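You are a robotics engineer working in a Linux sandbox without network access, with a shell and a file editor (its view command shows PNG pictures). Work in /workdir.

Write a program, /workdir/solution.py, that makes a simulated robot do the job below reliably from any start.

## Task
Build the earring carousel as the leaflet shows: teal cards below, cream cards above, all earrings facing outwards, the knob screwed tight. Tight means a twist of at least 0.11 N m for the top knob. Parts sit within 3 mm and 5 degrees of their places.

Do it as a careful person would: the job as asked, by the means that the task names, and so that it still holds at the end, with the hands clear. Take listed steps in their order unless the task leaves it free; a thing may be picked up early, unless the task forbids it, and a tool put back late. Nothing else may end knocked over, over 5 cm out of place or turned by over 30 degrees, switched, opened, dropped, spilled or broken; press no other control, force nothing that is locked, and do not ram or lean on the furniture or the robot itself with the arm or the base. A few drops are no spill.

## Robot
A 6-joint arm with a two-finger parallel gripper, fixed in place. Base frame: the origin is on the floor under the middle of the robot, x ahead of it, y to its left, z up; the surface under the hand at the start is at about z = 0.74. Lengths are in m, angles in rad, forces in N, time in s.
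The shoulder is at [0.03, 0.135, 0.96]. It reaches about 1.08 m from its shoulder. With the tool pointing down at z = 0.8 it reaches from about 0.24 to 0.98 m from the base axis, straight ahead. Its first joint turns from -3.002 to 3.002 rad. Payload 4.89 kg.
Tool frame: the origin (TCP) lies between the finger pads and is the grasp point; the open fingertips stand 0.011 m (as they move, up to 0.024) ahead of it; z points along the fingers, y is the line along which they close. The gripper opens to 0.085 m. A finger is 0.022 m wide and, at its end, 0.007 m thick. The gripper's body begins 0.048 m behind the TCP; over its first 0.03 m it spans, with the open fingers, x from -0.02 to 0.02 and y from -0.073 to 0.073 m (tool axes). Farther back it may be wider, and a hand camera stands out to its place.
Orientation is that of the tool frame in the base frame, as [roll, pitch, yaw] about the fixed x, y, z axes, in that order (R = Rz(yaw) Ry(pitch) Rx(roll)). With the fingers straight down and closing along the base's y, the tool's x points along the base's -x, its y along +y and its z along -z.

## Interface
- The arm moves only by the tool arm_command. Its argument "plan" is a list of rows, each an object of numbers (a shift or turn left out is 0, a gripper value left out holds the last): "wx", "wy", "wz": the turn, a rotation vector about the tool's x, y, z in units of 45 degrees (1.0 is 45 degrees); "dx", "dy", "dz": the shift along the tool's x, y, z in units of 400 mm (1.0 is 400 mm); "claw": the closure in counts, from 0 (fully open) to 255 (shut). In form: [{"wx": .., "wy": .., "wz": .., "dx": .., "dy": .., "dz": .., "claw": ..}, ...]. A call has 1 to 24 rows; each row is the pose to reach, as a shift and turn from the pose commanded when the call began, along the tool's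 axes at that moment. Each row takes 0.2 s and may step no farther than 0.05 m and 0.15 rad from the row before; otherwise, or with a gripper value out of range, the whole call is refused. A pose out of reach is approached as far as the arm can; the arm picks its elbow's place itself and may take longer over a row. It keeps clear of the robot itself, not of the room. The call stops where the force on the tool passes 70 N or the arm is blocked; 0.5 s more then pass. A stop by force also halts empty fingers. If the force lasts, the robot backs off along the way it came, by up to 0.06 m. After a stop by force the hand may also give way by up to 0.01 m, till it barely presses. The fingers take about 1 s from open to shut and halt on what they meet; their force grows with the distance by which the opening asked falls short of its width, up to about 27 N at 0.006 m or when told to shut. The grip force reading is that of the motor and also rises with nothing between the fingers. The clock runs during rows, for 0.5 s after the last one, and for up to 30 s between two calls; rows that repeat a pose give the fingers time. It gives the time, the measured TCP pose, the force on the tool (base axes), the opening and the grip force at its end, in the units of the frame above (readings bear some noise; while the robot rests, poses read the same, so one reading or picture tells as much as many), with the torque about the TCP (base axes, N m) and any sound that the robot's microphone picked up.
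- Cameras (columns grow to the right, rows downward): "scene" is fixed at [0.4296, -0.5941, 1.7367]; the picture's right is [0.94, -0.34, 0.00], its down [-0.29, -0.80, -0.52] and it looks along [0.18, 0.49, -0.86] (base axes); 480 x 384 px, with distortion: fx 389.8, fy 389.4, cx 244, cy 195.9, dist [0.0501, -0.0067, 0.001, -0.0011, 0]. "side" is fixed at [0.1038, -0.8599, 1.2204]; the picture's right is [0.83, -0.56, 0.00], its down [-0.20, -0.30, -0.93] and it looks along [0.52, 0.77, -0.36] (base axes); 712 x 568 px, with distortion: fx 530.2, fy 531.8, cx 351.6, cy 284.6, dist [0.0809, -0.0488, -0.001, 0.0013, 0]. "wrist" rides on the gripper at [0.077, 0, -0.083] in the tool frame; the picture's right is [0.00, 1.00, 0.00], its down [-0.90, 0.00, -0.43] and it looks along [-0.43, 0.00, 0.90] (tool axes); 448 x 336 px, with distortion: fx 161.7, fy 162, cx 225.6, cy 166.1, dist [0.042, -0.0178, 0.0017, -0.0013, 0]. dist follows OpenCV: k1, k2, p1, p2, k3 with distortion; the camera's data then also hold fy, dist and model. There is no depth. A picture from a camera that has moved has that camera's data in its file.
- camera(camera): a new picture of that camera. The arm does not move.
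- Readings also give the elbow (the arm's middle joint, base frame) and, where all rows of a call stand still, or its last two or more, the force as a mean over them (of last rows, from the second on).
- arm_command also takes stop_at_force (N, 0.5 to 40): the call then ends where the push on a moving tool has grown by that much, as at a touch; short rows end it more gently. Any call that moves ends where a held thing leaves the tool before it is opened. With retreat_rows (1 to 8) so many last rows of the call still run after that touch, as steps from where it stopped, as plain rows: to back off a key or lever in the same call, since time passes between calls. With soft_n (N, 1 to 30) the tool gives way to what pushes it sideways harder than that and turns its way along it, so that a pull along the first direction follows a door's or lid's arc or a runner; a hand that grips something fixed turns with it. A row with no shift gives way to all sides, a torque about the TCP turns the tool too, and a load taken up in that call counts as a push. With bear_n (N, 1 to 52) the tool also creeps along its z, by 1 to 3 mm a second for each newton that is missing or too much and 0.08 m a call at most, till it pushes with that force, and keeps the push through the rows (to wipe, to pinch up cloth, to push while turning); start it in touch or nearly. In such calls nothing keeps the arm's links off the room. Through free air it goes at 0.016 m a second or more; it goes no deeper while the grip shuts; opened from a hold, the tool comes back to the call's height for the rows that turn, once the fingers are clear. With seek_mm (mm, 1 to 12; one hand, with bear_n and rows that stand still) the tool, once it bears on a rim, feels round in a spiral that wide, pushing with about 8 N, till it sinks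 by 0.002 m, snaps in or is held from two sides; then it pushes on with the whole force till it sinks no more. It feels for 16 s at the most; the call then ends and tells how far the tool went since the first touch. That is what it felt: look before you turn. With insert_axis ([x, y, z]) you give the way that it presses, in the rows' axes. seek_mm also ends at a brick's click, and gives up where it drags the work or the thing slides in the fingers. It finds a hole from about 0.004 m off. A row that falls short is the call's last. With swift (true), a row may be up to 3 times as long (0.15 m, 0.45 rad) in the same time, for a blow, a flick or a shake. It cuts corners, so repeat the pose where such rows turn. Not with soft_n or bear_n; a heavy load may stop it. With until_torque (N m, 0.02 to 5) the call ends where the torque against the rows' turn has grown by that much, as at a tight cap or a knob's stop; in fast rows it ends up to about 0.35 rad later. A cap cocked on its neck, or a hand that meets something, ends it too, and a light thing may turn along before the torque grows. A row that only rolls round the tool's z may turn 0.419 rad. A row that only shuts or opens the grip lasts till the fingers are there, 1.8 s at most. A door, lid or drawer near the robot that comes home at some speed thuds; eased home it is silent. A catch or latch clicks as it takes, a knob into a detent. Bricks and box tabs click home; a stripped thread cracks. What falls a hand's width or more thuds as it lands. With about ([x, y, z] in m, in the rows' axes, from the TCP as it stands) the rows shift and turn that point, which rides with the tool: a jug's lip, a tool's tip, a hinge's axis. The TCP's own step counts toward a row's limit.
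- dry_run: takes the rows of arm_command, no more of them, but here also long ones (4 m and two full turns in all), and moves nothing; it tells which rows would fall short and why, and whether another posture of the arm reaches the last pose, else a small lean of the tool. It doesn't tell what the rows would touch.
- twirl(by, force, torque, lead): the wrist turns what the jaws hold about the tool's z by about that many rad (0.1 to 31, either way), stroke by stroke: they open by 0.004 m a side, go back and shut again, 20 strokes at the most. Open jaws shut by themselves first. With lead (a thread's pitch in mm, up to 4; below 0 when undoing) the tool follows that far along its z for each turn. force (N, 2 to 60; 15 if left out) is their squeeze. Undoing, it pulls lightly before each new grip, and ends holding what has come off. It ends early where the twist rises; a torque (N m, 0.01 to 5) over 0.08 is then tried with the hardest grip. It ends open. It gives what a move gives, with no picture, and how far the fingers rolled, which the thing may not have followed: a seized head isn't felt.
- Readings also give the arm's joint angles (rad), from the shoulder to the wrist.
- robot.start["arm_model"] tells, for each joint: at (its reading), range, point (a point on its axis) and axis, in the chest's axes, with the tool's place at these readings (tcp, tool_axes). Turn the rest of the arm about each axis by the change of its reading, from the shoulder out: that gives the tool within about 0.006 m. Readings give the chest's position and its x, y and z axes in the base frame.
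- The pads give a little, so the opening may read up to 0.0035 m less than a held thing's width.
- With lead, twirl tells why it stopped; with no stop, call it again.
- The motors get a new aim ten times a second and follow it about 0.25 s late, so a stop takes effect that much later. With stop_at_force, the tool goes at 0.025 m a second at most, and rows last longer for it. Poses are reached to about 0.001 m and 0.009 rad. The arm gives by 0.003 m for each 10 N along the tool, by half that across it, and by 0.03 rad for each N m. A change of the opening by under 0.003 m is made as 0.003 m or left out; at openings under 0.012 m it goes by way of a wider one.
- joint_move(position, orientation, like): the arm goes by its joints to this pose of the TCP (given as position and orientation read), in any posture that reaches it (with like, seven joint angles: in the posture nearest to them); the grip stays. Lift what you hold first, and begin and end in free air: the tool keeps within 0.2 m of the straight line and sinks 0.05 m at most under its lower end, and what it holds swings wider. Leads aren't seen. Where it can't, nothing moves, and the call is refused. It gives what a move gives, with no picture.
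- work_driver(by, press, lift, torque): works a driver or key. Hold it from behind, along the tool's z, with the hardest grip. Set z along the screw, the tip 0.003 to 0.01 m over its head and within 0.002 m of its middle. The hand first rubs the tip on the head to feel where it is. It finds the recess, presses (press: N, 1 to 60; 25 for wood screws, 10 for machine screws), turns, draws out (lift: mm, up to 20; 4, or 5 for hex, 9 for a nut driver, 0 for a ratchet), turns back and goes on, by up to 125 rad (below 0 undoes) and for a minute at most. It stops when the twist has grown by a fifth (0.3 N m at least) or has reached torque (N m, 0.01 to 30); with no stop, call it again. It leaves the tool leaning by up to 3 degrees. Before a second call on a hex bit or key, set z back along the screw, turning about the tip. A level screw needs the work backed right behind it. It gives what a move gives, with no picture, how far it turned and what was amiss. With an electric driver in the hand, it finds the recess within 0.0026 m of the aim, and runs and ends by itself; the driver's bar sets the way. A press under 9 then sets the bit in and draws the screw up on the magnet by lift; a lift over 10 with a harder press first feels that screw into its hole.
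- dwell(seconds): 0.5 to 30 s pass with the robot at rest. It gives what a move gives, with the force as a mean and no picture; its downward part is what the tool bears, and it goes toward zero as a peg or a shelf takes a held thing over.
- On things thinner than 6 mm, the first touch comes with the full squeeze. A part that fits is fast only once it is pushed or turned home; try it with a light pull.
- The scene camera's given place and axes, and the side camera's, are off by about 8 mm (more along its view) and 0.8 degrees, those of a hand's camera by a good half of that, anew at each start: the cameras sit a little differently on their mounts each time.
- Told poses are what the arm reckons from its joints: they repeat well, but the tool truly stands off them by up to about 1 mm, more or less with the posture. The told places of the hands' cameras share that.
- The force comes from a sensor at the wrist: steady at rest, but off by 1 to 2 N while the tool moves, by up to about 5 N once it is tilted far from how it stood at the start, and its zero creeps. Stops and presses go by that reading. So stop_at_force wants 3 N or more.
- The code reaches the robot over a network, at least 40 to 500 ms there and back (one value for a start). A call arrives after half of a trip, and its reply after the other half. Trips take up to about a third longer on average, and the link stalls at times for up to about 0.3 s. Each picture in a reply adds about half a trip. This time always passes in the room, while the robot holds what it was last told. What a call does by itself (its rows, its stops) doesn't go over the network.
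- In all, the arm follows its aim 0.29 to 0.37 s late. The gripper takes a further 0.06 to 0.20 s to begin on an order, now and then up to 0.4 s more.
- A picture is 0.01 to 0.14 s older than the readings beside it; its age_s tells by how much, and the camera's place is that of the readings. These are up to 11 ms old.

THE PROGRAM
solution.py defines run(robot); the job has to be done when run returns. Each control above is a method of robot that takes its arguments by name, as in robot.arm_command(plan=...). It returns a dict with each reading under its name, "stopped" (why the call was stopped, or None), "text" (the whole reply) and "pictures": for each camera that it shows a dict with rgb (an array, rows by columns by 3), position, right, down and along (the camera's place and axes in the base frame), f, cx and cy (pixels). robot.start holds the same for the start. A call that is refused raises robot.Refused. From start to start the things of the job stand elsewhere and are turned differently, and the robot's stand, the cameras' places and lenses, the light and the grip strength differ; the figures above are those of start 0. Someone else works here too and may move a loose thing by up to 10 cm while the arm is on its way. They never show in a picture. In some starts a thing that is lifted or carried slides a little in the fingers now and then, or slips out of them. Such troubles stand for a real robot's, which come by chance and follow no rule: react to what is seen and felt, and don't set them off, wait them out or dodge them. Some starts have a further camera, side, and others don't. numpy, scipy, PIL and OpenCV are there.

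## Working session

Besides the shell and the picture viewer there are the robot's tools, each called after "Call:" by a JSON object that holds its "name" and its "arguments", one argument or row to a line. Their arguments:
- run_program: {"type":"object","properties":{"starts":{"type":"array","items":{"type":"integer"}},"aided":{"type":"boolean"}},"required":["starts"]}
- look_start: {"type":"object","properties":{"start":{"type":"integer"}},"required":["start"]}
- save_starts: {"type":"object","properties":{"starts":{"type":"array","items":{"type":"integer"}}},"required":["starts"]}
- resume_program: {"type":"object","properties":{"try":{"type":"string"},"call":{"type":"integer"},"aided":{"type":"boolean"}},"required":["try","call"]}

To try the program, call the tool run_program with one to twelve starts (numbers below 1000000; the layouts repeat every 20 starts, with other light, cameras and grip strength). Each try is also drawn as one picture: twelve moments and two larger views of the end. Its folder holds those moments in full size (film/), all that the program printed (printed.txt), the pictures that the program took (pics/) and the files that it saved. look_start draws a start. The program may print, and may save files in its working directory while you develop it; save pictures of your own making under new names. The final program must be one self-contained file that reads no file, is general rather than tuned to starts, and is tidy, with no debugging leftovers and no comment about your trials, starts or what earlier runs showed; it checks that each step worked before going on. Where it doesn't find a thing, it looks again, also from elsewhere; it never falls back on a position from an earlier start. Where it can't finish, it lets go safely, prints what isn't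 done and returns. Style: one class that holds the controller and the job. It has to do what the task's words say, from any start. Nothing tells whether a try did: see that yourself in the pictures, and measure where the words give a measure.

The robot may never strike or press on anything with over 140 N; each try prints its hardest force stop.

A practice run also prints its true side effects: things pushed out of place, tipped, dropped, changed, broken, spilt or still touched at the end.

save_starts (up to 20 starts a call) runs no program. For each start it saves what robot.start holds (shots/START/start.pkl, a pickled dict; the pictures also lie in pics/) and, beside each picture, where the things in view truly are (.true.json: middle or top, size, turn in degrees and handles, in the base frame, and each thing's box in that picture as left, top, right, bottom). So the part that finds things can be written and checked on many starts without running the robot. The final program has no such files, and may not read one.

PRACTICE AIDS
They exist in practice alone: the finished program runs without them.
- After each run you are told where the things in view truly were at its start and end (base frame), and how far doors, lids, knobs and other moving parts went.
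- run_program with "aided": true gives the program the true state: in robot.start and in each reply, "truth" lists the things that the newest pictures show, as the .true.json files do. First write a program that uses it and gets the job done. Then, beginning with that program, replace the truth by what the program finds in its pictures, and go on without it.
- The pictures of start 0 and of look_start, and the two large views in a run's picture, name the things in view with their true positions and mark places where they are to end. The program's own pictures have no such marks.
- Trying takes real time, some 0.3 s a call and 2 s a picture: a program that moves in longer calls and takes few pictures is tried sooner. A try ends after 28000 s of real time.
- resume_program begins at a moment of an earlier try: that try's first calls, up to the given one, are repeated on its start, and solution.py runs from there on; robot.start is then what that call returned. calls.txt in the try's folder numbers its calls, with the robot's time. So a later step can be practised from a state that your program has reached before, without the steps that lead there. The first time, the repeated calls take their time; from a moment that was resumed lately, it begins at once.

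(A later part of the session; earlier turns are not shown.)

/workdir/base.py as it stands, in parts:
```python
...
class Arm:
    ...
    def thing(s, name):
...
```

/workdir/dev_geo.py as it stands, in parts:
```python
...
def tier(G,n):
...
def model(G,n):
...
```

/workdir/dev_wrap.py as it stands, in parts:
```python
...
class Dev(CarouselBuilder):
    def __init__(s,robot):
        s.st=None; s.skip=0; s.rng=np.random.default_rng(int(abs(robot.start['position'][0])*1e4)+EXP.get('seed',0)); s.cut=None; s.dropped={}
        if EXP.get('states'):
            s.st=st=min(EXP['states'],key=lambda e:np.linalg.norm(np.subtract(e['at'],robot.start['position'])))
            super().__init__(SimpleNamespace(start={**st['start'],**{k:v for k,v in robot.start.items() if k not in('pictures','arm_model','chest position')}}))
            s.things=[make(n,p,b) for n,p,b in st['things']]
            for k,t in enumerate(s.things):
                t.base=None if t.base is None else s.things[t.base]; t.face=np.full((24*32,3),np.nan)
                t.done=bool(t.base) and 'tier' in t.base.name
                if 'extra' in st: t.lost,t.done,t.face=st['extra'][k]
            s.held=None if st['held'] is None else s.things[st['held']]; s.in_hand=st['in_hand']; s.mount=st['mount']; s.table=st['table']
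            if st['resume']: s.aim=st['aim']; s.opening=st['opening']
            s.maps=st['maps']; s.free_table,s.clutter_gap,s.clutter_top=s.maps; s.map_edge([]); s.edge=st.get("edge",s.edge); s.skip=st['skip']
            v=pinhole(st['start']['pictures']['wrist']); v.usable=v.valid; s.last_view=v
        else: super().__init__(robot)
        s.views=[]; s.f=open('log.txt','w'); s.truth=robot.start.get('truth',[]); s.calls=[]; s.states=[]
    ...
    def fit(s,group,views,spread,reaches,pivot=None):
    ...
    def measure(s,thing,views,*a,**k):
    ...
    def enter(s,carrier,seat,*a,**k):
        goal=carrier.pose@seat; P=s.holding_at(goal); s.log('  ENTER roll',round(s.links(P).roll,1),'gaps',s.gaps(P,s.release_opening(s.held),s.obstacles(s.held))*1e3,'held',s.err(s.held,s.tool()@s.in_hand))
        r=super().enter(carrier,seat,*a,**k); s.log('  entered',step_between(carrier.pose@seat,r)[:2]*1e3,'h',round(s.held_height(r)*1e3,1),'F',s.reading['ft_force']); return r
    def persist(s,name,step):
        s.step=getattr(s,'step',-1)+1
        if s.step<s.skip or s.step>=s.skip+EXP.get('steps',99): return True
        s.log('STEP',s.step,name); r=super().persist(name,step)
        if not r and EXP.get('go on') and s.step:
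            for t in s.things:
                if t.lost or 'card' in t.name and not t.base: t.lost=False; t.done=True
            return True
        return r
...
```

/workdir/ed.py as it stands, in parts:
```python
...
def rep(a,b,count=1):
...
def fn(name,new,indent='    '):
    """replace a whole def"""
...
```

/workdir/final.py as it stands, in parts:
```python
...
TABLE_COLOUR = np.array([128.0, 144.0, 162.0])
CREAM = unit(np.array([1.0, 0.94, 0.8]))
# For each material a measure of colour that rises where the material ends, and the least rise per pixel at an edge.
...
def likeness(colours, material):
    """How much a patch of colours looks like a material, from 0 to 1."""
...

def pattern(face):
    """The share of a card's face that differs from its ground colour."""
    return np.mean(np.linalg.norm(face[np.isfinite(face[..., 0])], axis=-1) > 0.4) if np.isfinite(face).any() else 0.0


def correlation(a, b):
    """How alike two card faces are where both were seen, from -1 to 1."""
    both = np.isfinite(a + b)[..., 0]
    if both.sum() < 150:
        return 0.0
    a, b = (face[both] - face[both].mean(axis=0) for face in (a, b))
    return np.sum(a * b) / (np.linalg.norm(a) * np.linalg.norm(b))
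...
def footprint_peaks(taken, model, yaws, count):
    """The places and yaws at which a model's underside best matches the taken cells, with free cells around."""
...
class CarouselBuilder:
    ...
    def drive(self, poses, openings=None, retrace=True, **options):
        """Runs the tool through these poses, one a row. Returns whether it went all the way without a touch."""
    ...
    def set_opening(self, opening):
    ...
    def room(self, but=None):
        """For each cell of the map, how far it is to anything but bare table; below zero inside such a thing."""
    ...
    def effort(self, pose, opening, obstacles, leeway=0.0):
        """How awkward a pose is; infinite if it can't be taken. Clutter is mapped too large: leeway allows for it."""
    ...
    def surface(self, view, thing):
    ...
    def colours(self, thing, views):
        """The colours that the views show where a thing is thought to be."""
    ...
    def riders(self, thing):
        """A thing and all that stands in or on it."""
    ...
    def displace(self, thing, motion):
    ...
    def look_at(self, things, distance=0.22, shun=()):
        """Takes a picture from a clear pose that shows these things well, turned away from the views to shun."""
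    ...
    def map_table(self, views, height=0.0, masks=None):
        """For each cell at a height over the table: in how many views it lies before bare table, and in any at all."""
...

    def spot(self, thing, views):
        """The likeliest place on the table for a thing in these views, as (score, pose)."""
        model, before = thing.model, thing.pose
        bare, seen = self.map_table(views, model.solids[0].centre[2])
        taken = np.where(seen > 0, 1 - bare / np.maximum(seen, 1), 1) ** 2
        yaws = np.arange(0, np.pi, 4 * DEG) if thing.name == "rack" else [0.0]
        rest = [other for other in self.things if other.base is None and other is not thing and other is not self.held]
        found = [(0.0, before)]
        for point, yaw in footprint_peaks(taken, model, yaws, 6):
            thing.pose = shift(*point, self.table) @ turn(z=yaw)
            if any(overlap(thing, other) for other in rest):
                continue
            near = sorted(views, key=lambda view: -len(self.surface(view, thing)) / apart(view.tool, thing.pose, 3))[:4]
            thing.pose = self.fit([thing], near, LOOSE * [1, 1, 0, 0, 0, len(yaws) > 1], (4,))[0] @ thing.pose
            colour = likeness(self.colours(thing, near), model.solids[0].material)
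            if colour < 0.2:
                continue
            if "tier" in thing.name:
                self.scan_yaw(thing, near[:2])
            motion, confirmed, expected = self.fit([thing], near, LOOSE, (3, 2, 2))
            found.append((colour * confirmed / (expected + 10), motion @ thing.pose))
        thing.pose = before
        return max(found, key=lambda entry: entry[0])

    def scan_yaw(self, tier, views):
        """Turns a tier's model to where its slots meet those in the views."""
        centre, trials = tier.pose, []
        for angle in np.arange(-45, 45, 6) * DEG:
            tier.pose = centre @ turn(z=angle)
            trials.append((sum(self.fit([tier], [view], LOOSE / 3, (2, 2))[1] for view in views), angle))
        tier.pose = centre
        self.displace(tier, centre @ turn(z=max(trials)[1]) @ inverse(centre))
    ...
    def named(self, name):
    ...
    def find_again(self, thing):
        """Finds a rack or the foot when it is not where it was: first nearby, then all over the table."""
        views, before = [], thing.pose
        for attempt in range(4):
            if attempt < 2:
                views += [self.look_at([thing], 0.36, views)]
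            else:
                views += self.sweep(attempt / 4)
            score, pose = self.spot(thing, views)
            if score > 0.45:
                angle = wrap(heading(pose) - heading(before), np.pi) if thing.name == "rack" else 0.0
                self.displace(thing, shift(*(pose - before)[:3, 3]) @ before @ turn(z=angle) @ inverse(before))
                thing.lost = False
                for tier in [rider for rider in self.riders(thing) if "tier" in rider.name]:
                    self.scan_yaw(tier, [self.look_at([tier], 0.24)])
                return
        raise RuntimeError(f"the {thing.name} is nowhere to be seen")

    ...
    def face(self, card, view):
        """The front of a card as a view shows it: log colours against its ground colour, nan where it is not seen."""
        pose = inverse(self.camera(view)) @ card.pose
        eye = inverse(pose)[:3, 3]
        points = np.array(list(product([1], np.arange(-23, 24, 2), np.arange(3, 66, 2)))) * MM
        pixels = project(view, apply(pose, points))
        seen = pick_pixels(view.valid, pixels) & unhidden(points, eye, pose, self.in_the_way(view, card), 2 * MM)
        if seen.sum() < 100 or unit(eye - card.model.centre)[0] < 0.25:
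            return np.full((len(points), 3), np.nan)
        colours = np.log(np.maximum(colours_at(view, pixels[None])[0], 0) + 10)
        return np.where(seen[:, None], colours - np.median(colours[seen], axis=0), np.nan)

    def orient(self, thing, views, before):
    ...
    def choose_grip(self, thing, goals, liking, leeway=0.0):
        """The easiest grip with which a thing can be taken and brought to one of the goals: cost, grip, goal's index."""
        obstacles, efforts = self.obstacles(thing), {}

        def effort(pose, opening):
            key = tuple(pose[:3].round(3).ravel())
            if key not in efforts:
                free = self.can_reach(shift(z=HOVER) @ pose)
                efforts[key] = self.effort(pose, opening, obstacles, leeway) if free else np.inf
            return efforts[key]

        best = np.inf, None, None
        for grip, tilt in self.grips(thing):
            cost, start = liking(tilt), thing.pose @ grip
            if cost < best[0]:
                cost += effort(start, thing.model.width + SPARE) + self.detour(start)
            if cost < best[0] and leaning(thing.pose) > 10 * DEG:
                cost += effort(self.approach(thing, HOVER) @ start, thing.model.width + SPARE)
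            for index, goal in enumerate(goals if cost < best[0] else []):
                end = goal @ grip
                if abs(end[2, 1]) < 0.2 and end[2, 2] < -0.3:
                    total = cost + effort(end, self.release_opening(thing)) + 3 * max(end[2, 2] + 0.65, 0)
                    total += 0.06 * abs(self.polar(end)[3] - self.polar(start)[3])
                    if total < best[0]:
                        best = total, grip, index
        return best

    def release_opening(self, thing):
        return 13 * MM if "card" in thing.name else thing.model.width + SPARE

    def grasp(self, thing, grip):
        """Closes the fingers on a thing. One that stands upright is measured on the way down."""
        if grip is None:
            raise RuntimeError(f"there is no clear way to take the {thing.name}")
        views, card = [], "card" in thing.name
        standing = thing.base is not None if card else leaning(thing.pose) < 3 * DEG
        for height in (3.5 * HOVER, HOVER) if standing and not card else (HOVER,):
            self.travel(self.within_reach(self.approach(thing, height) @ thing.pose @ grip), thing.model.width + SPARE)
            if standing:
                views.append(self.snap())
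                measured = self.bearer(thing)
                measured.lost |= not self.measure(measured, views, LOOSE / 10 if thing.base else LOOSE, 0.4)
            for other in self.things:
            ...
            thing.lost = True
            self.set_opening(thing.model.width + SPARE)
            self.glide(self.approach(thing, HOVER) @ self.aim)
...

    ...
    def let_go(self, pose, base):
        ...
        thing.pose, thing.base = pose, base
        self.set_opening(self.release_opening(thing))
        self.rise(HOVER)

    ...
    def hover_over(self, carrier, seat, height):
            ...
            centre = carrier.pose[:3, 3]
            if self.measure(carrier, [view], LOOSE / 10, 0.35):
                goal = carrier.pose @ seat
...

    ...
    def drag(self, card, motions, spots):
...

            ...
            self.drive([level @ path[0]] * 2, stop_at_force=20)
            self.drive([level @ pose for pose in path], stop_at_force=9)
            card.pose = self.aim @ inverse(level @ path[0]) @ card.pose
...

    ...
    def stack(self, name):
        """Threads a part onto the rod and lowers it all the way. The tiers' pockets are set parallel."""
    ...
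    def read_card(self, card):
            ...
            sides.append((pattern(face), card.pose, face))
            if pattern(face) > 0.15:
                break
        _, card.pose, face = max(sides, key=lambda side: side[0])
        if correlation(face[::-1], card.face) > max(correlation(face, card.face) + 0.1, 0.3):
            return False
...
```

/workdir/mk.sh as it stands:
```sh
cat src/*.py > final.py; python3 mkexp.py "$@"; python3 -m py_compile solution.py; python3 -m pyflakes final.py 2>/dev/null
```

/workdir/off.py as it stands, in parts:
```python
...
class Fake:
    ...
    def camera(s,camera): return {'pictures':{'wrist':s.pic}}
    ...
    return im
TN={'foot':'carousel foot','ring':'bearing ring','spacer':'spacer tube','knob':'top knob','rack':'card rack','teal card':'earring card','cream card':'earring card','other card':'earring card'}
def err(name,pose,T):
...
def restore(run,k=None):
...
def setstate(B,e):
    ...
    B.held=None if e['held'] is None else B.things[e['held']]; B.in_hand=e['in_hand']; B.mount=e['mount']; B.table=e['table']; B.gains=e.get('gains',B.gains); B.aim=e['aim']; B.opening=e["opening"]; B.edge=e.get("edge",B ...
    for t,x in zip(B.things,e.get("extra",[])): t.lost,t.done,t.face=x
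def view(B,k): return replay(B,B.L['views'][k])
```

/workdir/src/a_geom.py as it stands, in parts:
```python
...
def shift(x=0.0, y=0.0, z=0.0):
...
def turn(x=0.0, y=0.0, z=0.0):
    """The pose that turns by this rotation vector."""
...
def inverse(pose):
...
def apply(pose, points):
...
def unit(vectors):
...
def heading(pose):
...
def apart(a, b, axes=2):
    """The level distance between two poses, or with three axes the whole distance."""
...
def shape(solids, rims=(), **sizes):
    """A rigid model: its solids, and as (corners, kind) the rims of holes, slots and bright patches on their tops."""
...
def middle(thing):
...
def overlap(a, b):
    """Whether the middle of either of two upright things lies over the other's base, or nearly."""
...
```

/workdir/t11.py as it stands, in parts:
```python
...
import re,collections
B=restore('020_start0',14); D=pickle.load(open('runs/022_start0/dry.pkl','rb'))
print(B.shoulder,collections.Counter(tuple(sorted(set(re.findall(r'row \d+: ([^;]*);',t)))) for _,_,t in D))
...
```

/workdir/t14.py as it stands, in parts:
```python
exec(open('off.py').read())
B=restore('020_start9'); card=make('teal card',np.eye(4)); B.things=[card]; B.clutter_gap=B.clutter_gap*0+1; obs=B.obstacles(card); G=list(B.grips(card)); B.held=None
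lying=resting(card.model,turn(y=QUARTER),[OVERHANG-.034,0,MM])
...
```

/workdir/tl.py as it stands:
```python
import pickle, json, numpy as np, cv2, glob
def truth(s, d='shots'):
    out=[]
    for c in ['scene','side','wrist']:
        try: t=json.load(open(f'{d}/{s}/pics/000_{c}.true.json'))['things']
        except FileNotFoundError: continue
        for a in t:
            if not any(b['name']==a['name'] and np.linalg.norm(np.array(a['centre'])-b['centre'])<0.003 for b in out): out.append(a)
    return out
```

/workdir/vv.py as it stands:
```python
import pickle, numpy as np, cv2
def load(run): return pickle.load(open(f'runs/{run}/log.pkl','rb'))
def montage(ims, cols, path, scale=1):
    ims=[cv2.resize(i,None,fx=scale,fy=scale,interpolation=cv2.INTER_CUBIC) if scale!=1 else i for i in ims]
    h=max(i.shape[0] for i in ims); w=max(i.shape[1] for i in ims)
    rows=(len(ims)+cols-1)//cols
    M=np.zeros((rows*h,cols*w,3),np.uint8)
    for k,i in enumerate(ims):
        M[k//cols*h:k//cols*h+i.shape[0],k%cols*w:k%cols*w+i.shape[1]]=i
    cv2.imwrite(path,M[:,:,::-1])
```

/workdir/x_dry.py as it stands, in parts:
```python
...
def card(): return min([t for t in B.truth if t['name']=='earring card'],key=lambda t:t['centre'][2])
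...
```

View /workdir/v/a.png

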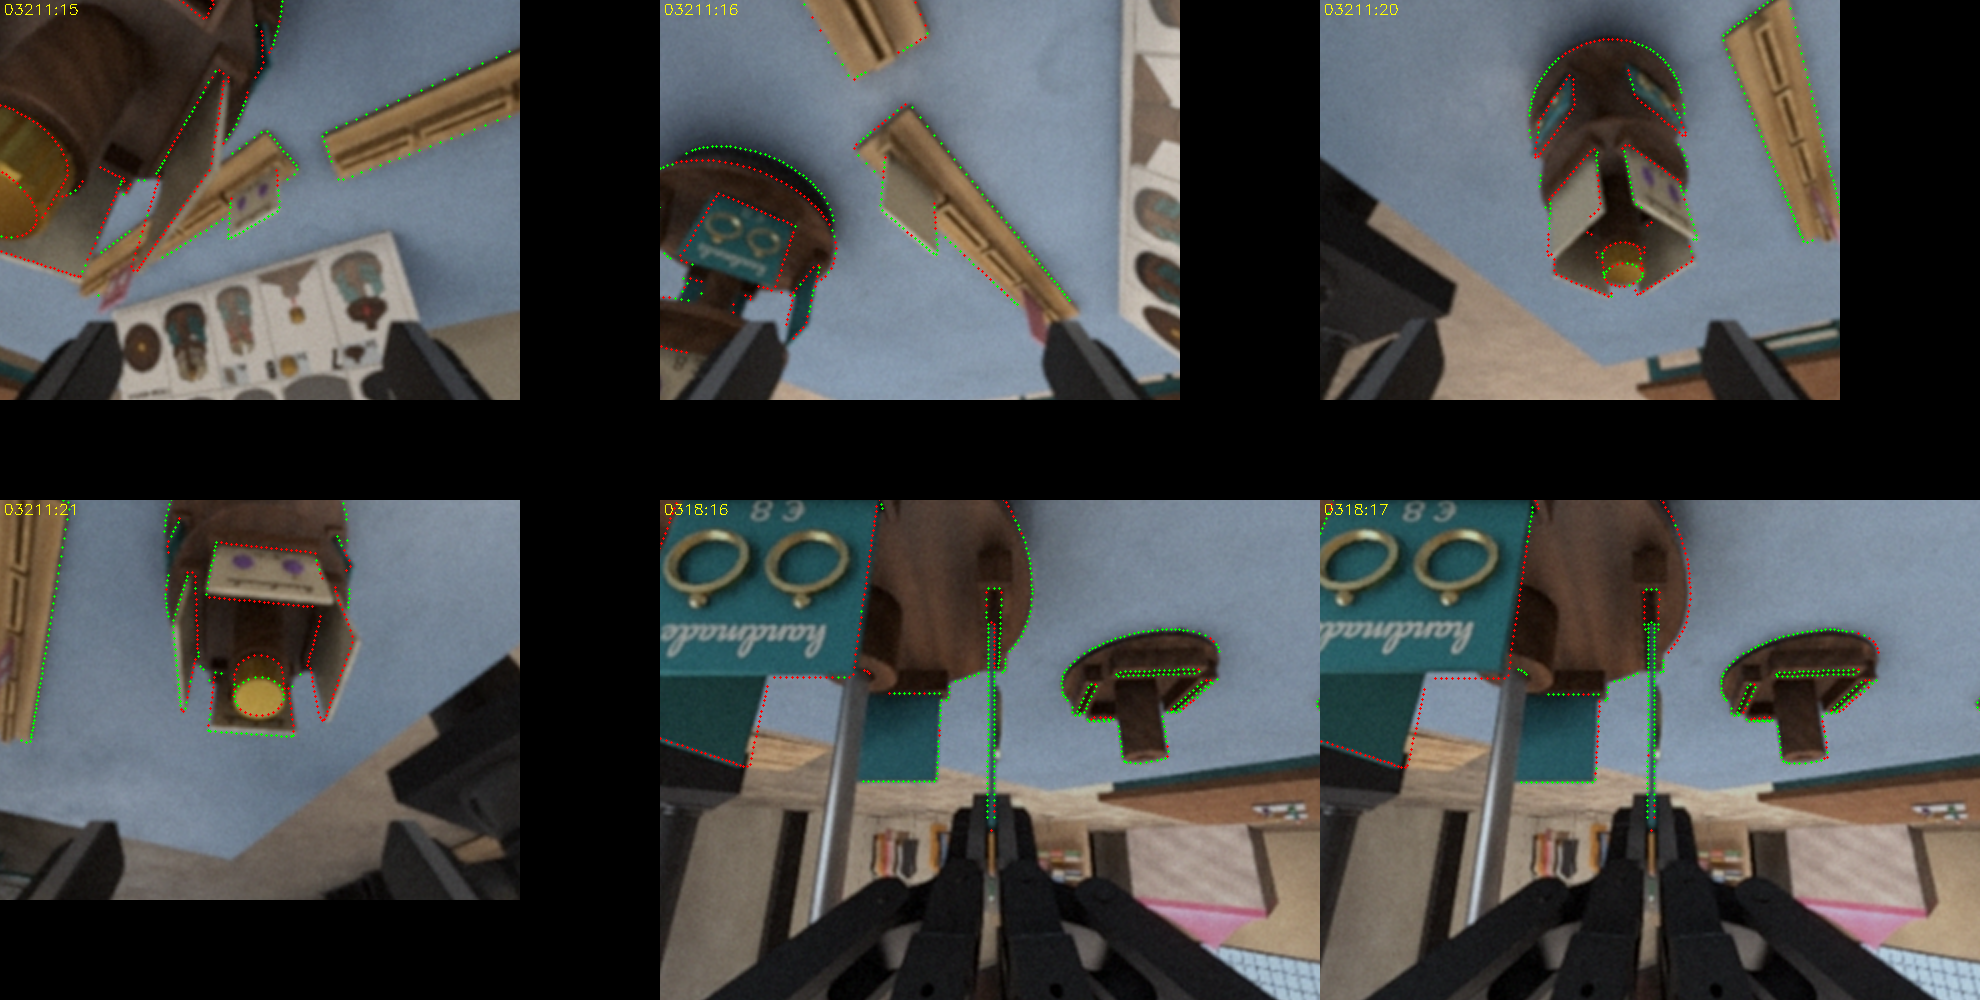

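```bash
cd /workdir && cat > t15.py <<'E'
exec(open('off.py').read())
import os
def stats(B,c,v):
    f=B.face(c,v).reshape(24,32,3)
    if not np.isfinite(f).any(): return None
    core=f[3:-3,11:-2]; ok=np.isfinite(core[...,0])
    if ok.sum()<100: return None
    g=np.stack([np.ones(core.shape[:2]),*np.indices(core.shape[:2])],-1)[ok]; y=core[ok]
    r=np.linalg.norm(y-g@np.linalg.lstsq(g,y,rcond=None)[0],axis=1)
    return round(pattern(f.reshape(-1,3)),2),round(np.quantile(np.linalg.norm(y-np.median(y,0),axis=1),.85),2),round(np.quantile(r,.75),2)
out={}
for run in ['020_start2','020_start9','020_start11','032_start11','020_start0','020_start4','020_start8','020_start7']:
    B=restore(run)
    for k,e in enumerate(B.L['views']):
        if e['tag']!='look_at' or e['step']==0: continue
        setstate(B,e); v=view(B,k)
        for c in B.things:
            if c.name in('teal card','cream card') and c.base and apart(B.camera(v),c.pose,3)<0.33:
                T=[a for a in e['truth'] if a['name']=='earring card' and np.linalg.norm(np.subtract(a['centre'],middle(c)))<.006]
                if not T: continue
                p=c.pose
                for c.pose in p,p@turn(z=np.pi):
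                    if unit(B.camera(v)[:3,3]-middle(c))@c.pose[:3,0]<0.4: continue
                    s=stats(B,c,v)
                    front=np.cos(heading(c.pose)-(T[0]['yaw']-90)*DEG)>0
                    if s: out.setdefault((c.name,front),[]).append(s)
                c.pose=p
for k,a in sorted(out.items()):
    print(k,len(a)); print(np.quantile(a,[0,.03,.1,.5,.9,.97,1],axis=0).T)
E
timeout 550 python3 t15.py
```

```text
('cream card', np.False_) 11
[[0.02 0.03 0.05 0.09 0.36 0.37 0.38]
 [0.05 0.07 0.1  0.18 0.43 0.45 0.46]
 [0.03 0.04 0.05 0.06 0.08 0.14 0.16]]
('cream card', np.True_) 90
[[0.1  0.12 0.14 0.19 0.23 0.25 0.31]
 [0.32 0.37 0.45 0.64 0.74 0.76 0.81]
 [0.22 0.26 0.28 0.34 0.39 0.41 0.45]]
('teal card', np.False_) 16
[[0.05 0.05 0.06 0.12 0.21 0.24 0.24]
 [0.15 0.15 0.16 0.2  0.26 0.35 0.41]
 [0.06 0.06 0.07 0.09 0.11 0.12 0.12]]
('teal card', np.True_) 67
[[0.17 0.2  0.24 0.33 0.4  0.44 0.45]
 [0.34 0.39 0.45 0.57 0.72 0.78 1.09]
 [0.23 0.28 0.34 0.46 0.54 0.59 0.65]]
```

```bash
cd /workdir && cat > t16.py <<'E'
exec(open('off.py').read())
out={}
rng=np.random.default_rng(0)
for run in ['020_start2','020_start9','020_start11','031_start8']:
    B=restore(run)
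    for k,e in enumerate(B.L['views']):
        if e['tag']!='hover_over': continue
        setstate(B,e); v=view(B,k)
        c=B.named('foot') if 'card' not in B.held.name else B.named('large tier' if 'teal' in B.held.name else 'small tier')
        g=[c]+[r for r in B.riders(c)[1:] if 'card' not in r.name]
        row=[]
        for d in (0,4,8,20,50):
            a=rng.uniform(0,7); m=shift(d*MM*np.cos(a),d*MM*np.sin(a)); B.displace(B.named('foot'),m)
            mo,co,ex=B.fit(g,[v],LOOSE/10,(6,3,2,2)); row.append((co-6)/max(ex,1)); B.displace(B.named('foot'),inverse(m))
        out.setdefault(B.held.name,[]).append(row)
for k,a in sorted(out.items()):
    print(k,len(a)); print(np.quantile(a,[0,.1,.5,.9,1],axis=0).T)
E
timeout 550 python3 t16.py
```

```text
cream card 17
[[ 0.43  0.52  0.62  0.83  0.9 ]
 [ 0.4   0.5   0.6   0.83  0.89]
 [ 0.12  0.34  0.49  0.72  0.87]
 [-0.03 -0.01  0.06  0.18  0.2 ]
 [-0.05 -0.02  0.05  0.16  0.17]]
knob 3
[[ 0.85  0.85  0.87  0.9   0.9 ]
 [ 0.83  0.83  0.86  0.92  0.93]
 [ 0.75  0.76  0.8   0.9   0.92]
 [ 0.21  0.21  0.23  0.26  0.27]
 [-0.01 -0.    0.03  0.04  0.05]]
large tier 3
[[ 0.87  0.87  0.87  0.88  0.88]
 [ 0.85  0.85  0.87  0.88  0.88]
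 [ 0.48  0.56  0.87  0.88  0.88]
 [-0.08 -0.08 -0.07 -0.06 -0.06]
 [-6.   -4.88 -0.42 -0.12 -0.05]]
ring 5
[[ 0.9   0.9   0.9   0.92  0.93]
 [ 0.9   0.9   0.91  0.92  0.93]
 [ 0.81  0.85  0.9   0.92  0.93]
 [-0.06 -0.04 -0.01  0.4   0.67]
 [-0.08 -0.08 -0.06 -0.04 -0.04]]
small tier 3
[[ 0.76  0.78  0.84  0.86  0.86]
 [ 0.71  0.72  0.75  0.82  0.84]
 [ 0.17  0.19  0.27  0.39  0.43]
 [-0.11 -0.1  -0.05 -0.01  0.  ]
 [-6.   -4.84 -0.21 -0.12 -0.1 ]]
spacer 3
[[ 0.83  0.83  0.84  0.88  0.89]
 [ 0.58  0.61  0.73  0.78  0.79]
 [ 0.09  0.15  0.39  0.56  0.6 ]
 [-0.07 -0.06  0.    0.    0.  ]
 [-0.15 -0.14 -0.1  -0.06 -0.05]]
teal card 17
[[ 0.31  0.71  0.82  0.87  0.87]
 [ 0.53  0.67  0.78  0.85  0.86]
 [ 0.38  0.47  0.71  0.84  0.84]
 [-0.    0.01  0.04  0.15  0.26]
 [-0.03  0.    0.03  0.06  0.08]]
```

```bash
cd /workdir && python3 - <<'E'
exec(open('ed.py').read())
fn('pattern','''
def pattern(face):
    """How far the upper middle of a card's face differs from smooth shading. Fronts exceed PRINTED, backs don't."""
    core = face[3:-3, 11:-2]
    seen = np.isfinite(core[..., 0])
    if seen.sum() < 100:
        return 0.0
    ramps = np.column_stack([np.ones(seen.sum()), *np.nonzero(seen)])
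    shading = ramps @ np.linalg.lstsq(ramps, core[seen], rcond=None)[0]
    return np.quantile(np.linalg.norm(core[seen] - shading, axis=1), 0.75)
''',indent='')
rep('''CREAM = unit(''','''PRINTED = 0.2
CREAM = unit(''')
rep('if pattern(face) > 0.15:','if pattern(face) > PRINTED:')
rep('correlation(face[::-1], card.face)','correlation(face[::-1, ::-1], card.face)')
rep('''            return np.full((len(points), 3), np.nan)
''','''            return np.full((24, 32, 3), np.nan)
''')
rep('''colours - np.median(colours[seen], axis=0), np.nan)
''','''colours - np.median(colours[seen], axis=0), np.nan).reshape(24, 32, 3)
''')
rep('LOOSE / 10, 0.35)','LOOSE / 10, 0.27)')
rep('self.drive([level @ pose for pose in path], stop_at_force=9)','self.drive([level @ pose for pose in path], stop_at_force=12)')
fn('spot','''
    def spot(self, thing, views):
        """The likeliest place on the table for a thing, as (score, pose). A laden foot is known by its large tier."""
        poses = [(rider, rider.pose) for rider in self.riders(thing)]
        shown = next((rider for rider, _ in poses if rider.name == "large tier"), thing)
        base = shown.model.solids[0]
        bare, seen = self.map_table(views, apply(inverse(thing.pose) @ shown.pose, base.centre)[2])
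        taken = np.where(seen > 0, 1 - bare / np.maximum(seen, 1), 1) ** 2
        yaws = np.arange(0, np.pi, 4 * DEG) if thing.name == "rack" else [heading(thing.pose)]
        rest = [other for other in self.things if other.base is None and other is not thing and other is not self.held]

        def rate():
            near = sorted(views, key=lambda view: -len(self.surface(view, shown)) / apart(view.tool, shown.pose, 3))[:4]
            self.displace(thing, self.fit([shown], near, LOOSE * [1, 1, 0, 0, 0, len(yaws) > 1], (4,))[0])
            colour = likeness(self.colours(shown, near), base.material)
            if colour < 0.2:
                return 0.0, thing.pose
            if "tier" in shown.name:
                self.scan_yaw(shown, near[:2])
            motion, confirmed, expected = self.fit([shown], near, LOOSE, (3, 2, 2))
            return colour * confirmed / (expected + 10), motion @ thing.pose

        found = [(0.0, thing.pose)]
        for point, yaw in footprint_peaks(taken, shown.model, yaws, 6):
            self.displace(thing, shift(*point, self.table) @ turn(z=yaw) @ inverse(thing.pose))
            if not any(overlap(thing, other) for other in rest):
                found.append(rate())
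            for rider, pose in poses:
                rider.pose = pose
        return max(found, key=lambda entry: entry[0])
''')
rep('''    def release_opening(self, thing):
        return 13 * MM if "card" in thing.name else thing.model.width + SPARE
''','''    def opening_for(self, thing, placing=False):
        """How wide the fingers are before a grip, or after it. Round a card in a tier there is little room."""
        narrow = "card" in thing.name and (placing or thing.base and "tier" in thing.base.name)
        return 13 * MM if narrow else thing.model.width + SPARE
''')
rep('effort(end, self.release_opening(thing))','effort(end, self.opening_for(thing, True))')
rep('self.set_opening(self.release_opening(thing))','self.set_opening(self.opening_for(thing, True))')
rep('cost += effort(start, thing.model.width + SPARE)','cost += effort(start, self.opening_for(thing))')
rep('@ start, thing.model.width + SPARE)','@ start, self.opening_for(thing))')
rep('@ thing.pose @ grip), thing.model.width + SPARE)','@ thing.pose @ grip), self.opening_for(thing))')
rep('self.set_opening(thing.model.width + SPARE)','self.set_opening(self.opening_for(thing))')
E
sed -i 's/s.release_opening(s.held)/s.opening_for(s.held,True)/; s/t.face=np.full((24\*32,3),np.nan)/t.face=np.full((24,32,3),np.nan)/; s/if .extra. in st: t.lost,t.done,t.face=st\[.extra.\]\[k\]/if "extra" in st: t.lost,t.done,t.face=st["extra"][k]; t.face=None if t.face is None else t.face.reshape(24,32,3)/' dev_wrap.py
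sed -i 's/t.lost,t.done,t.face=x$/t.lost,t.done,t.face=x; t.face=None if t.face is None else t.face.reshape(24,32,3)/' off.py
cat > t17.py <<'E'
exec(open('off.py').read())
rng=np.random.default_rng(0)
for run,ks in [('031_start8',[18,19]),('032_start11',[19,20]),('032_start11',[16,21])]:
    B=restore(run); setstate(B,B.L['views'][ks[-1]]); V=[view(B,k) for k in ks]; foot=B.named('foot'); p=foot.pose
    for d in (0,40,90):
        a=rng.uniform(0,7); m=shift(d*MM*np.cos(a),d*MM*np.sin(a)); B.displace(foot,m); t=time.time()
        s,q=B.spot(foot,V); print(run,ks,d,round(s,2),(q-p)[:3,3]*1e3,round(time.time()-t,1)); B.displace(foot,inverse(m))
E
python3 t17.py
```

```text
031_start8 [18, 19] 0 0.48 [2.07 3.93 0.  ] 1.8
031_start8 [18, 19] 40 0.48 [2.07 3.93 0.  ] 1.8
031_start8 [18, 19] 90 0.48 [2.07 3.93 0.  ] 1.7
032_start11 [19, 20] 0 0.56 [-0.53  2.45  0.  ] 4.4
032_start11 [19, 20] 40 0.56 [-0.53  2.45  0.  ] 4.4
032_start11 [19, 20] 90 0.56 [-0.53  2.45  0.  ] 4.1
032_start11 [16, 21] 0 0.53 [-0.45  0.77  0.  ] 2.3
032_start11 [16, 21] 40 0.53 [-0.45  0.77  0.  ] 2.3
032_start11 [16, 21] 90 0.53 [-0.45  0.77  0.  ] 2.3
```

```bash
cd /workdir && python3 - <<'E'
exec(open('ed.py').read())
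rep('''            if score > 0.45:
''','''            if score > 0.35:
''')
rep('''                    self.scan_yaw(tier, [self.look_at([tier], 0.24)])
                return
''','''                    views.append(self.look_at([tier], 0.24))
                    self.scan_yaw(tier, views[-1:])
                self.measure(thing, views[-2:], least=0.4)
                return
''')
s=open('dev_wrap.py').read()
s=s.replace("if s.step<s.skip or s.step>=s.skip+EXP.get('steps',99): return True","if s.step<s.skip or s.step>=s.skip+EXP.get('steps',99) or s.step not in EXP.get('only',range(99)): return True")
open('dev_wrap.py','w').write(s)
E
sh mk.sh "dict(only=[0,1,2,7,8,9],limit=520,drops={'ring':.4,'large tier':.8,'spacer':.8,'small tier':.8,'knob':.8})"
```

```text
(no output)
```

Call:
{"name": "run_program", "arguments": {
  "starts": [1,3,5,12,15,16],
  "aided": true
}}

```text
start 1: the program ran to its end; ended at 432 s after 176 calls; force stops 0; side effects: none; picture: runs/033_start1/film.png
truly, at the start (base frame, m): carousel foot middle [0.522, -0.202, 0.842], turned 178.0 degrees; bearing ring middle [0.617, 0.223, 0.745], turned 160.0 degrees; spacer tube middle [0.598, 0.156, 0.767], turned -3.0 degrees; large tier middle [0.545, 0.011, 0.76], turned 19.0 degrees; earring card middle [0.684, 0.153, 0.782], turned -89.0 degrees; earring card middle [0.688, -0.051, 0.782], turned -89.0 degrees; earring card middle [0.743, -0.382, 0.782], turned -90.0 degrees; earring card middle [0.743, -0.45, 0.782], turned -90.0 degrees; small tier middle [0.613, -0.374, 0.775], turned -78.0 degrees; earring card middle [0.685, 0.085, 0.782], turned -89.0 degrees; earring card middle [0.69, -0.119, 0.782], turned -89.0 degrees; earring card middle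 [0.743, -0.314, 0.782], turned -90.0 degrees; earring card middle [0.743, -0.586, 0.782], turned -90.0 degrees; top knob middle [0.594, -0.634, 0.749], turned 8.0 degrees; earring card middle [0.687, 0.017, 0.782], turned -89.0 degrees; card rack middle [0.689, 0.017, 0.751], turned -89.0 degrees
truly, at the end (base frame, m): carousel foot middle [0.522, -0.202, 0.842], turned 178.0 degrees; bearing ring middle [0.522, -0.201, 0.761], turned 85.0 degrees; spacer tube middle [0.522, -0.201, 0.834], turned -29.0 degrees; large tier middle [0.521, -0.202, 0.786], turned 19.0 degrees; earring card middle [0.684, 0.153, 0.782], turned -89.0 degrees; earring card middle [0.688, -0.051, 0.782], turned -89.0 degrees; earring card middle [0.743, -0.382, 0.782], turned -90.0 degrees; earring card middle [0.743, -0.45, 0.782], turned -90.0 degrees; small tier middle [0.613, -0.236, 0.773], turned 47.0 degrees; earring card middle [0.685, 0.085, 0.782], turned -89.0 degrees; earring card middle [0.69, -0.119, 0.782], turned -89.0 degrees; earring card middle [0.743, -0.314, 0.782], turned -90.0 degrees; earring card middle [0.743, -0.586, 0.782], turned -90.0 degrees; top knob middle [0.594, -0.634, 0.749], turned 8.0 degrees
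Setback at the ring: the arm stopped in row 0: the held thing left the tool.
Setback at the large tier: the arm stopped in row 0: the held thing left the tool.
Setback at the spacer: the arm stopped in row 0: the held thing left the tool.
Setback at the small tier: the arm stopped in row 0: the held thing left the tool.
Setback at the small tier: there is no clear way to take the small tier.
Setback at the small tier: there is no clear way to take the small tier.
Setback at the small tier: there is no clear way to take the small tier.
Setback at the small tier: there is no clear way to take the small tier.
Setback at the small tier: there is no clear way to take the small tier.
Setback at the small tier: there is no clear way to take the small tier.
Setback at the small tier: there is no clear way to take the small tier.
Not done: the small tier, the knob, cream card 1, cream card 2, cream card 3, cream card 4

start 3: the program ran to its end; ended at 702 s after 229 calls; force stops 0; side effects: none; picture: runs/033_start3/film.png
truly, at the start (base frame, m): carousel foot middle [0.628, -0.001, 0.842], turned -95.0 degrees; bearing ring middle [0.637, 0.35, 0.745], turned 12.0 degrees; spacer tube middle [0.492, 0.218, 0.767], turned 173.0 degrees; large tier middle [0.62, 0.18, 0.76], turned -84.0 degrees; earring card middle [0.758, 0.251, 0.782], turned -85.0 degrees; earring card middle [0.777, 0.048, 0.782], turned -85.0 degrees; earring card middle [0.693, -0.202, 0.782], turned -80.0 degrees; earring card middle [0.704, -0.269, 0.782], turned -80.0 degrees; small tier middle [0.485, -0.2, 0.775], turned 87.0 degrees; earring card middle [0.765, 0.184, 0.782], turned -85.0 degrees; earring card middle [0.783, -0.019, 0.782], turned -85.0 degrees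; earring card middle [0.681, -0.135, 0.782], turned -80.0 degrees; earring card middle [0.727, -0.403, 0.782], turned -80.0 degrees; top knob middle [0.539, -0.379, 0.749], turned -95.0 degrees; card rack middle [0.706, -0.269, 0.751], turned -80.0 degrees; earring card middle [0.716, -0.336, 0.782], turned -80.0 degrees
truly, at the end (base frame, m): carousel foot middle [0.628, -0.001, 0.842], turned -95.0 degrees; bearing ring middle [0.627, 0.0, 0.761], turned -159.0 degrees; spacer tube middle [0.628, -0.001, 0.834], turned 173.0 degrees; large tier middle [0.627, -0.001, 0.786], turned -45.0 degrees; earring card middle [0.758, 0.251, 0.782], turned -85.0 degrees; earring card middle [0.777, 0.048, 0.782], turned -85.0 degrees; earring card middle [0.693, -0.202, 0.782], turned -80.0 degrees; earring card middle [0.704, -0.269, 0.782], turned -80.0 degrees; small tier middle [0.628, -0.001, 0.896], turned 135.0 degrees; earring card middle [0.765, 0.184, 0.782], turned -85.0 degrees; earring card middle [0.783, -0.019, 0.782], turned -85.0 degrees; earring card middle [0.681, -0.135, 0.782], turned -80.0 degrees; earring card middle [0.727, -0.403, 0.782], turned -80.0 degrees; top knob middle [0.628, -0.001, 0.941], turned -120.0 degrees; earring card middle [0.771, 0.116, 0.782], turned -85.0 degrees; card rack middle [0.773, 0.116, 0.751], turned -85.0 degrees
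Setback at the ring: the arm stopped in row 0: the held thing left the tool.
Setback at the large tier: the arm stopped in row 0: the held thing left the tool.
Setback at the small tier: the arm stopped in row 0: the held thing left the tool.
Setback at the knob: the arm stopped in row 0: the held thing left the tool.
Setback at the knob: the fingers did not close on the knob.
The carousel is built.

start 5: the program ran to its end; ended at 1749 s after 461 calls; force stops 0; side effects: none; picture: runs/033_start5/film.png
truly, at the start (base frame, m): carousel foot middle [0.632, -0.101, 0.842], turned 21.0 degrees; bearing ring middle [1.007, 0.184, 0.745], turned -172.0 degrees; spacer tube middle [0.677, 0.358, 0.767], turned -74.0 degrees; large tier middle [0.575, 0.157, 0.76], turned -152.0 degrees; earring card middle [0.819, 0.391, 0.782], turned -79.0 degrees; earring card middle [0.857, 0.191, 0.782], turned -79.0 degrees; earring card middle [0.847, -0.141, 0.782], turned -95.0 degrees; earring card middle [0.841, -0.209, 0.782], turned -95.0 degrees; small tier middle [0.635, -0.289, 0.775], turned -122.0 degrees; earring card middle [0.831, 0.325, 0.782], turned -79.0 degrees; earring card middle [0.87, 0.124, 0.782], turned -79.0 degrees; earring card middle [0.853, -0.074, 0.782], turned -95.0 degrees; earring card middle [0.83, -0.345, 0.782], turned -95.0 degrees; top knob middle [0.751, -0.44, 0.749], turned 165.0 degrees; earring card middle [0.844, 0.258, 0.782], turned -79.0 degrees; card rack middle [0.846, 0.258, 0.751], turned -79.0 degrees
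truly, at the end (base frame, m): carousel foot middle [0.632, -0.101, 0.842], turned 21.0 degrees; bearing ring middle [0.632, -0.101, 0.761], turned 179.0 degrees; spacer tube middle [0.632, -0.101, 0.834], turned -75.0 degrees; large tier middle [0.632, -0.101, 0.786], turned -160.0 degrees; earring card middle [0.819, 0.391, 0.782], turned -79.0 degrees; earring card middle [0.857, 0.191, 0.782], turned -79.0 degrees; earring card middle [0.847, -0.141, 0.782], turned -95.0 degrees; earring card middle [0.841, -0.209, 0.782], turned -95.0 degrees; small tier middle [0.632, -0.101, 0.896], turned -160.0 degrees; earring card middle [0.831, 0.325, 0.782], turned -79.0 degrees; earring card middle [0.87, 0.124, 0.782], turned -79.0 degrees; earring card middle [0.853, -0.074, 0.782], turned -95.0 degrees; earring card middle [0.83, -0.345, 0.782], turned -95.0 degrees; top knob middle [0.61, -0.121, 0.89], turned 172.0 degrees; earring card middle [0.836, -0.277, 0.782], turned -95.0 degrees; card rack middle [0.843, -0.209, 0.751], turned -95.0 degrees
Setback at the ring: the arm stopped in row 0: the held thing left the tool.
Setback at the large tier: the arm stopped in row 0: the held thing left the tool.
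Setback at the small tier: the arm stopped in row 0: the held thing left the tool.
Setback at the knob: the arm stopped in row 0: the held thing left the tool.
Setback at the knob: the knob is nowhere to be seen.
Setback at the knob: the knob is nowhere to be seen.
Setback at the knob: the knob is nowhere to be seen.
Setback at the knob: the knob is nowhere to be seen.
Setback at the knob: the knob is nowhere to be seen.
Setback at the knob: the knob is nowhere to be seen.
Setback at the knob: there is no clear way to take the knob.
Not done: the knob, cream card 1, cream card 2, cream card 3, cream card 4

start 12: the program ran to its end; ended at 601 s after 192 calls; force stops 0; side effects: none; picture: runs/033_start12/film.png
truly, at the start (base frame, m): carousel foot middle [0.655, -0.044, 0.842], turned -105.0 degrees; bearing ring middle [0.573, 0.361, 0.745], turned -157.0 degrees; spacer tube middle [0.648, 0.474, 0.767], turned 87.0 degrees; large tier middle [0.596, 0.183, 0.76], turned -155.0 degrees; earring card middle [0.846, 0.406, 0.782], turned -88.0 degrees; earring card middle [0.854, 0.202, 0.782], turned -88.0 degrees; earring card middle [0.798, -0.146, 0.782], turned -94.0 degrees; earring card middle [0.793, -0.214, 0.782], turned -94.0 degrees; small tier middle [0.424, -0.232, 0.775], turned 86.0 degrees; earring card middle [0.849, 0.338, 0.782], turned -88.0 degrees; earring card middle [0.857, 0.134, 0.782], turned -88.0 degrees; earring card middle [0.802, -0.078, 0.782], turned -94.0 degrees; earring card middle [0.784, -0.349, 0.782], turned -94.0 degrees; top knob middle [0.648, -0.363, 0.749], turned -147.0 degrees
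truly, at the end (base frame, m): carousel foot middle [0.655, -0.044, 0.842], turned -105.0 degrees; bearing ring middle [0.656, -0.045, 0.761], turned -158.0 degrees; spacer tube middle [0.655, -0.045, 0.834], turned 84.0 degrees; large tier middle [0.656, -0.045, 0.786], turned 178.0 degrees; earring card middle [0.846, 0.406, 0.782], turned -88.0 degrees; earring card middle [0.854, 0.202, 0.782], turned -88.0 degrees; earring card middle [0.798, -0.146, 0.782], turned -94.0 degrees; earring card middle [0.793, -0.214, 0.782], turned -94.0 degrees; small tier middle [0.655, -0.045, 0.896], turned 88.0 degrees; earring card middle [0.849, 0.338, 0.782], turned -88.0 degrees; earring card middle [0.857, 0.134, 0.782], turned -88.0 degrees; earring card middle [0.802, -0.078, 0.782], turned -94.0 degrees; earring card middle [0.784, -0.349, 0.782], turned -94.0 degrees; top knob middle [0.655, -0.044, 0.941], turned -143.0 degrees; card rack middle [0.795, -0.214, 0.751], turned -94.0 degrees; earring card middle [0.789, -0.281, 0.782], turned -94.0 degrees
Setback at the large tier: the arm stopped in row 0: the held thing left the tool.
Setback at the spacer: the arm stopped in row 0: the held thing left the tool.
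Setback at the small tier: the arm stopped in row 0: the held thing left the tool.
The carousel is built.

start 15: the program ran to its end; ended at 680 s after 210 calls; force stops 0; side effects: none; picture: runs/033_start15/film.png
truly, at the start (base frame, m): carousel foot middle [0.614, -0.073, 0.842], turned 66.0 degrees; bearing ring middle [0.696, 0.054, 0.745], turned 95.0 degrees; spacer tube middle [0.715, 0.199, 0.767], turned -159.0 degrees; large tier middle [0.582, 0.206, 0.76], turned 164.0 degrees; earring card middle [0.793, 0.336, 0.782], turned -90.0 degrees; earring card middle [0.793, 0.132, 0.782], turned -90.0 degrees; earring card middle [0.775, -0.263, 0.782], turned -91.0 degrees; earring card middle [0.774, -0.331, 0.782], turned -91.0 degrees; small tier middle [0.612, -0.286, 0.775], turned 39.0 degrees; earring card middle [0.793, 0.268, 0.782], turned -90.0 degrees; earring card middle [0.793, 0.064, 0.782], turned -90.0 degrees; earring card middle [0.777, -0.195, 0.782], turned -91.0 degrees; earring card middle [0.771, -0.467, 0.782], turned -91.0 degrees; top knob middle [0.621, -0.403, 0.749], turned 36.0 degrees; earring card middle [0.793, 0.2, 0.782], turned -90.0 degrees; card rack middle [0.795, 0.2, 0.751], turned -90.0 degrees
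truly, at the end (base frame, m): carousel foot middle [0.614, -0.073, 0.842], turned 66.0 degrees; bearing ring middle [0.614, -0.073, 0.761], turned 116.0 degrees; spacer tube middle [0.614, -0.073, 0.834], turned -111.0 degrees; large tier middle [0.613, -0.072, 0.786], turned 161.0 degrees; earring card middle [0.793, 0.336, 0.782], turned -90.0 degrees; earring card middle [0.793, 0.132, 0.782], turned -90.0 degrees; earring card middle [0.775, -0.263, 0.782], turned -91.0 degrees; earring card middle [0.774, -0.331, 0.782], turned -91.0 degrees; small tier middle [0.614, -0.073, 0.896], turned 70.0 degrees; earring card middle [0.793, 0.268, 0.782], turned -90.0 degrees; earring card middle [0.793, 0.064, 0.782], turned -90.0 degrees; earring card middle [0.777, -0.195, 0.782], turned -91.0 degrees; earring card middle [0.771, -0.467, 0.782], turned -91.0 degrees; top knob middle [0.614, -0.073, 0.941], turned 40.0 degrees; earring card middle [0.793, 0.2, 0.782], turned -90.0 degrees; card rack middle [0.795, 0.2, 0.751], turned -90.0 degrees
Setback at the ring: the arm stopped in row 0: the held thing left the tool.
Setback at the large tier: the arm stopped in row 0: the held thing left the tool.
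Setback at the spacer: the arm stopped in row 0: the held thing left the tool.
Setback at the small tier: the small tier is not where it was.
Setback at the small tier: the knob is not where it was.
Setback at the small tier: the arm stopped in row 0: the held thing left the tool.
The carousel is built.

start 16: the program ran to its end; ended at 830 s after 291 calls; force stops 0; side effects: ec low was dropped, not set down; ec ring was dropped, not set down; ec high was dropped, not set down; picture: runs/033_start16/film.png
truly, at the start (base frame, m): carousel foot middle [0.697, -0.054, 0.842], turned 61.0 degrees; bearing ring middle [0.724, 0.434, 0.745], turned 31.0 degrees; spacer tube middle [0.808, 0.45, 0.767], turned 115.0 degrees; large tier middle [0.637, 0.192, 0.76], turned -122.0 degrees; earring card middle [0.874, 0.348, 0.782], turned -81.0 degrees; earring card middle [0.906, 0.146, 0.782], turned -81.0 degrees; earring card middle [0.847, -0.217, 0.782], turned -87.0 degrees; earring card middle [0.851, -0.285, 0.782], turned -87.0 degrees; small tier middle [0.726, -0.253, 0.775], turned 166.0 degrees; earring card middle [0.885, 0.28, 0.782], turned -81.0 degrees; earring card middle [0.917, 0.079, 0.782], turned -81.0 degrees; earring card middle [0.844, -0.149, 0.782], turned -87.0 degrees; earring card middle [0.858, -0.421, 0.782], turned -87.0 degrees; top knob middle [0.66, -0.383, 0.749], turned -50.0 degrees; earring card middle [0.895, 0.213, 0.782], turned -81.0 degrees; card rack middle [0.897, 0.214, 0.751], turned -81.0 degrees
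truly, at the end (base frame, m): carousel foot middle [0.697, -0.054, 0.842], turned 61.0 degrees; bearing ring middle [0.696, -0.054, 0.761], turned 0.0 degrees; spacer tube middle [0.696, -0.054, 0.834], turned 112.0 degrees; large tier middle [0.697, -0.054, 0.786], turned -134.0 degrees; earring card middle [0.874, 0.348, 0.782], turned -81.0 degrees; earring card middle [0.906, 0.146, 0.782], turned -81.0 degrees; earring card middle [0.847, -0.217, 0.782], turned -87.0 degrees; earring card middle [0.851, -0.285, 0.782], turned -87.0 degrees; small tier middle [0.697, -0.054, 0.896], turned 136.0 degrees; earring card middle [0.885, 0.28, 0.782], turned -81.0 degrees; earring card middle [0.917, 0.079, 0.782], turned -81.0 degrees; earring card middle [0.844, -0.149, 0.782], turned -87.0 degrees; earring card middle [0.858, -0.421, 0.782], turned -87.0 degrees; top knob middle [0.697, -0.054, 0.941], turned -43.0 degrees; earring card middle [0.895, 0.213, 0.782], turned -81.0 degrees; card rack middle [0.853, -0.285, 0.751], turned -87.0 degrees
Setback at the ring: the arm stopped in row 0: the held thing left the tool.
Setback at the ring: the arm stopped in row 6: the held thing left the tool; the commanded pose is now the measured one.
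Setback at the ring: the large tier is not where it was.
Setback at the large tier: the arm stopped in row 0: the held thing left the tool.
Setback at the spacer: the arm stopped in row 0: the held thing left the tool.
Setback at the small tier: the arm stopped in row 6: the held thing left the tool; the commanded pose is now the measured one.
Setback at the small tier: the arm stopped in row 0: the held thing left the tool.
Setback at the knob: the arm stopped in row 0: the held thing left the tool.
The carousel is built.
```

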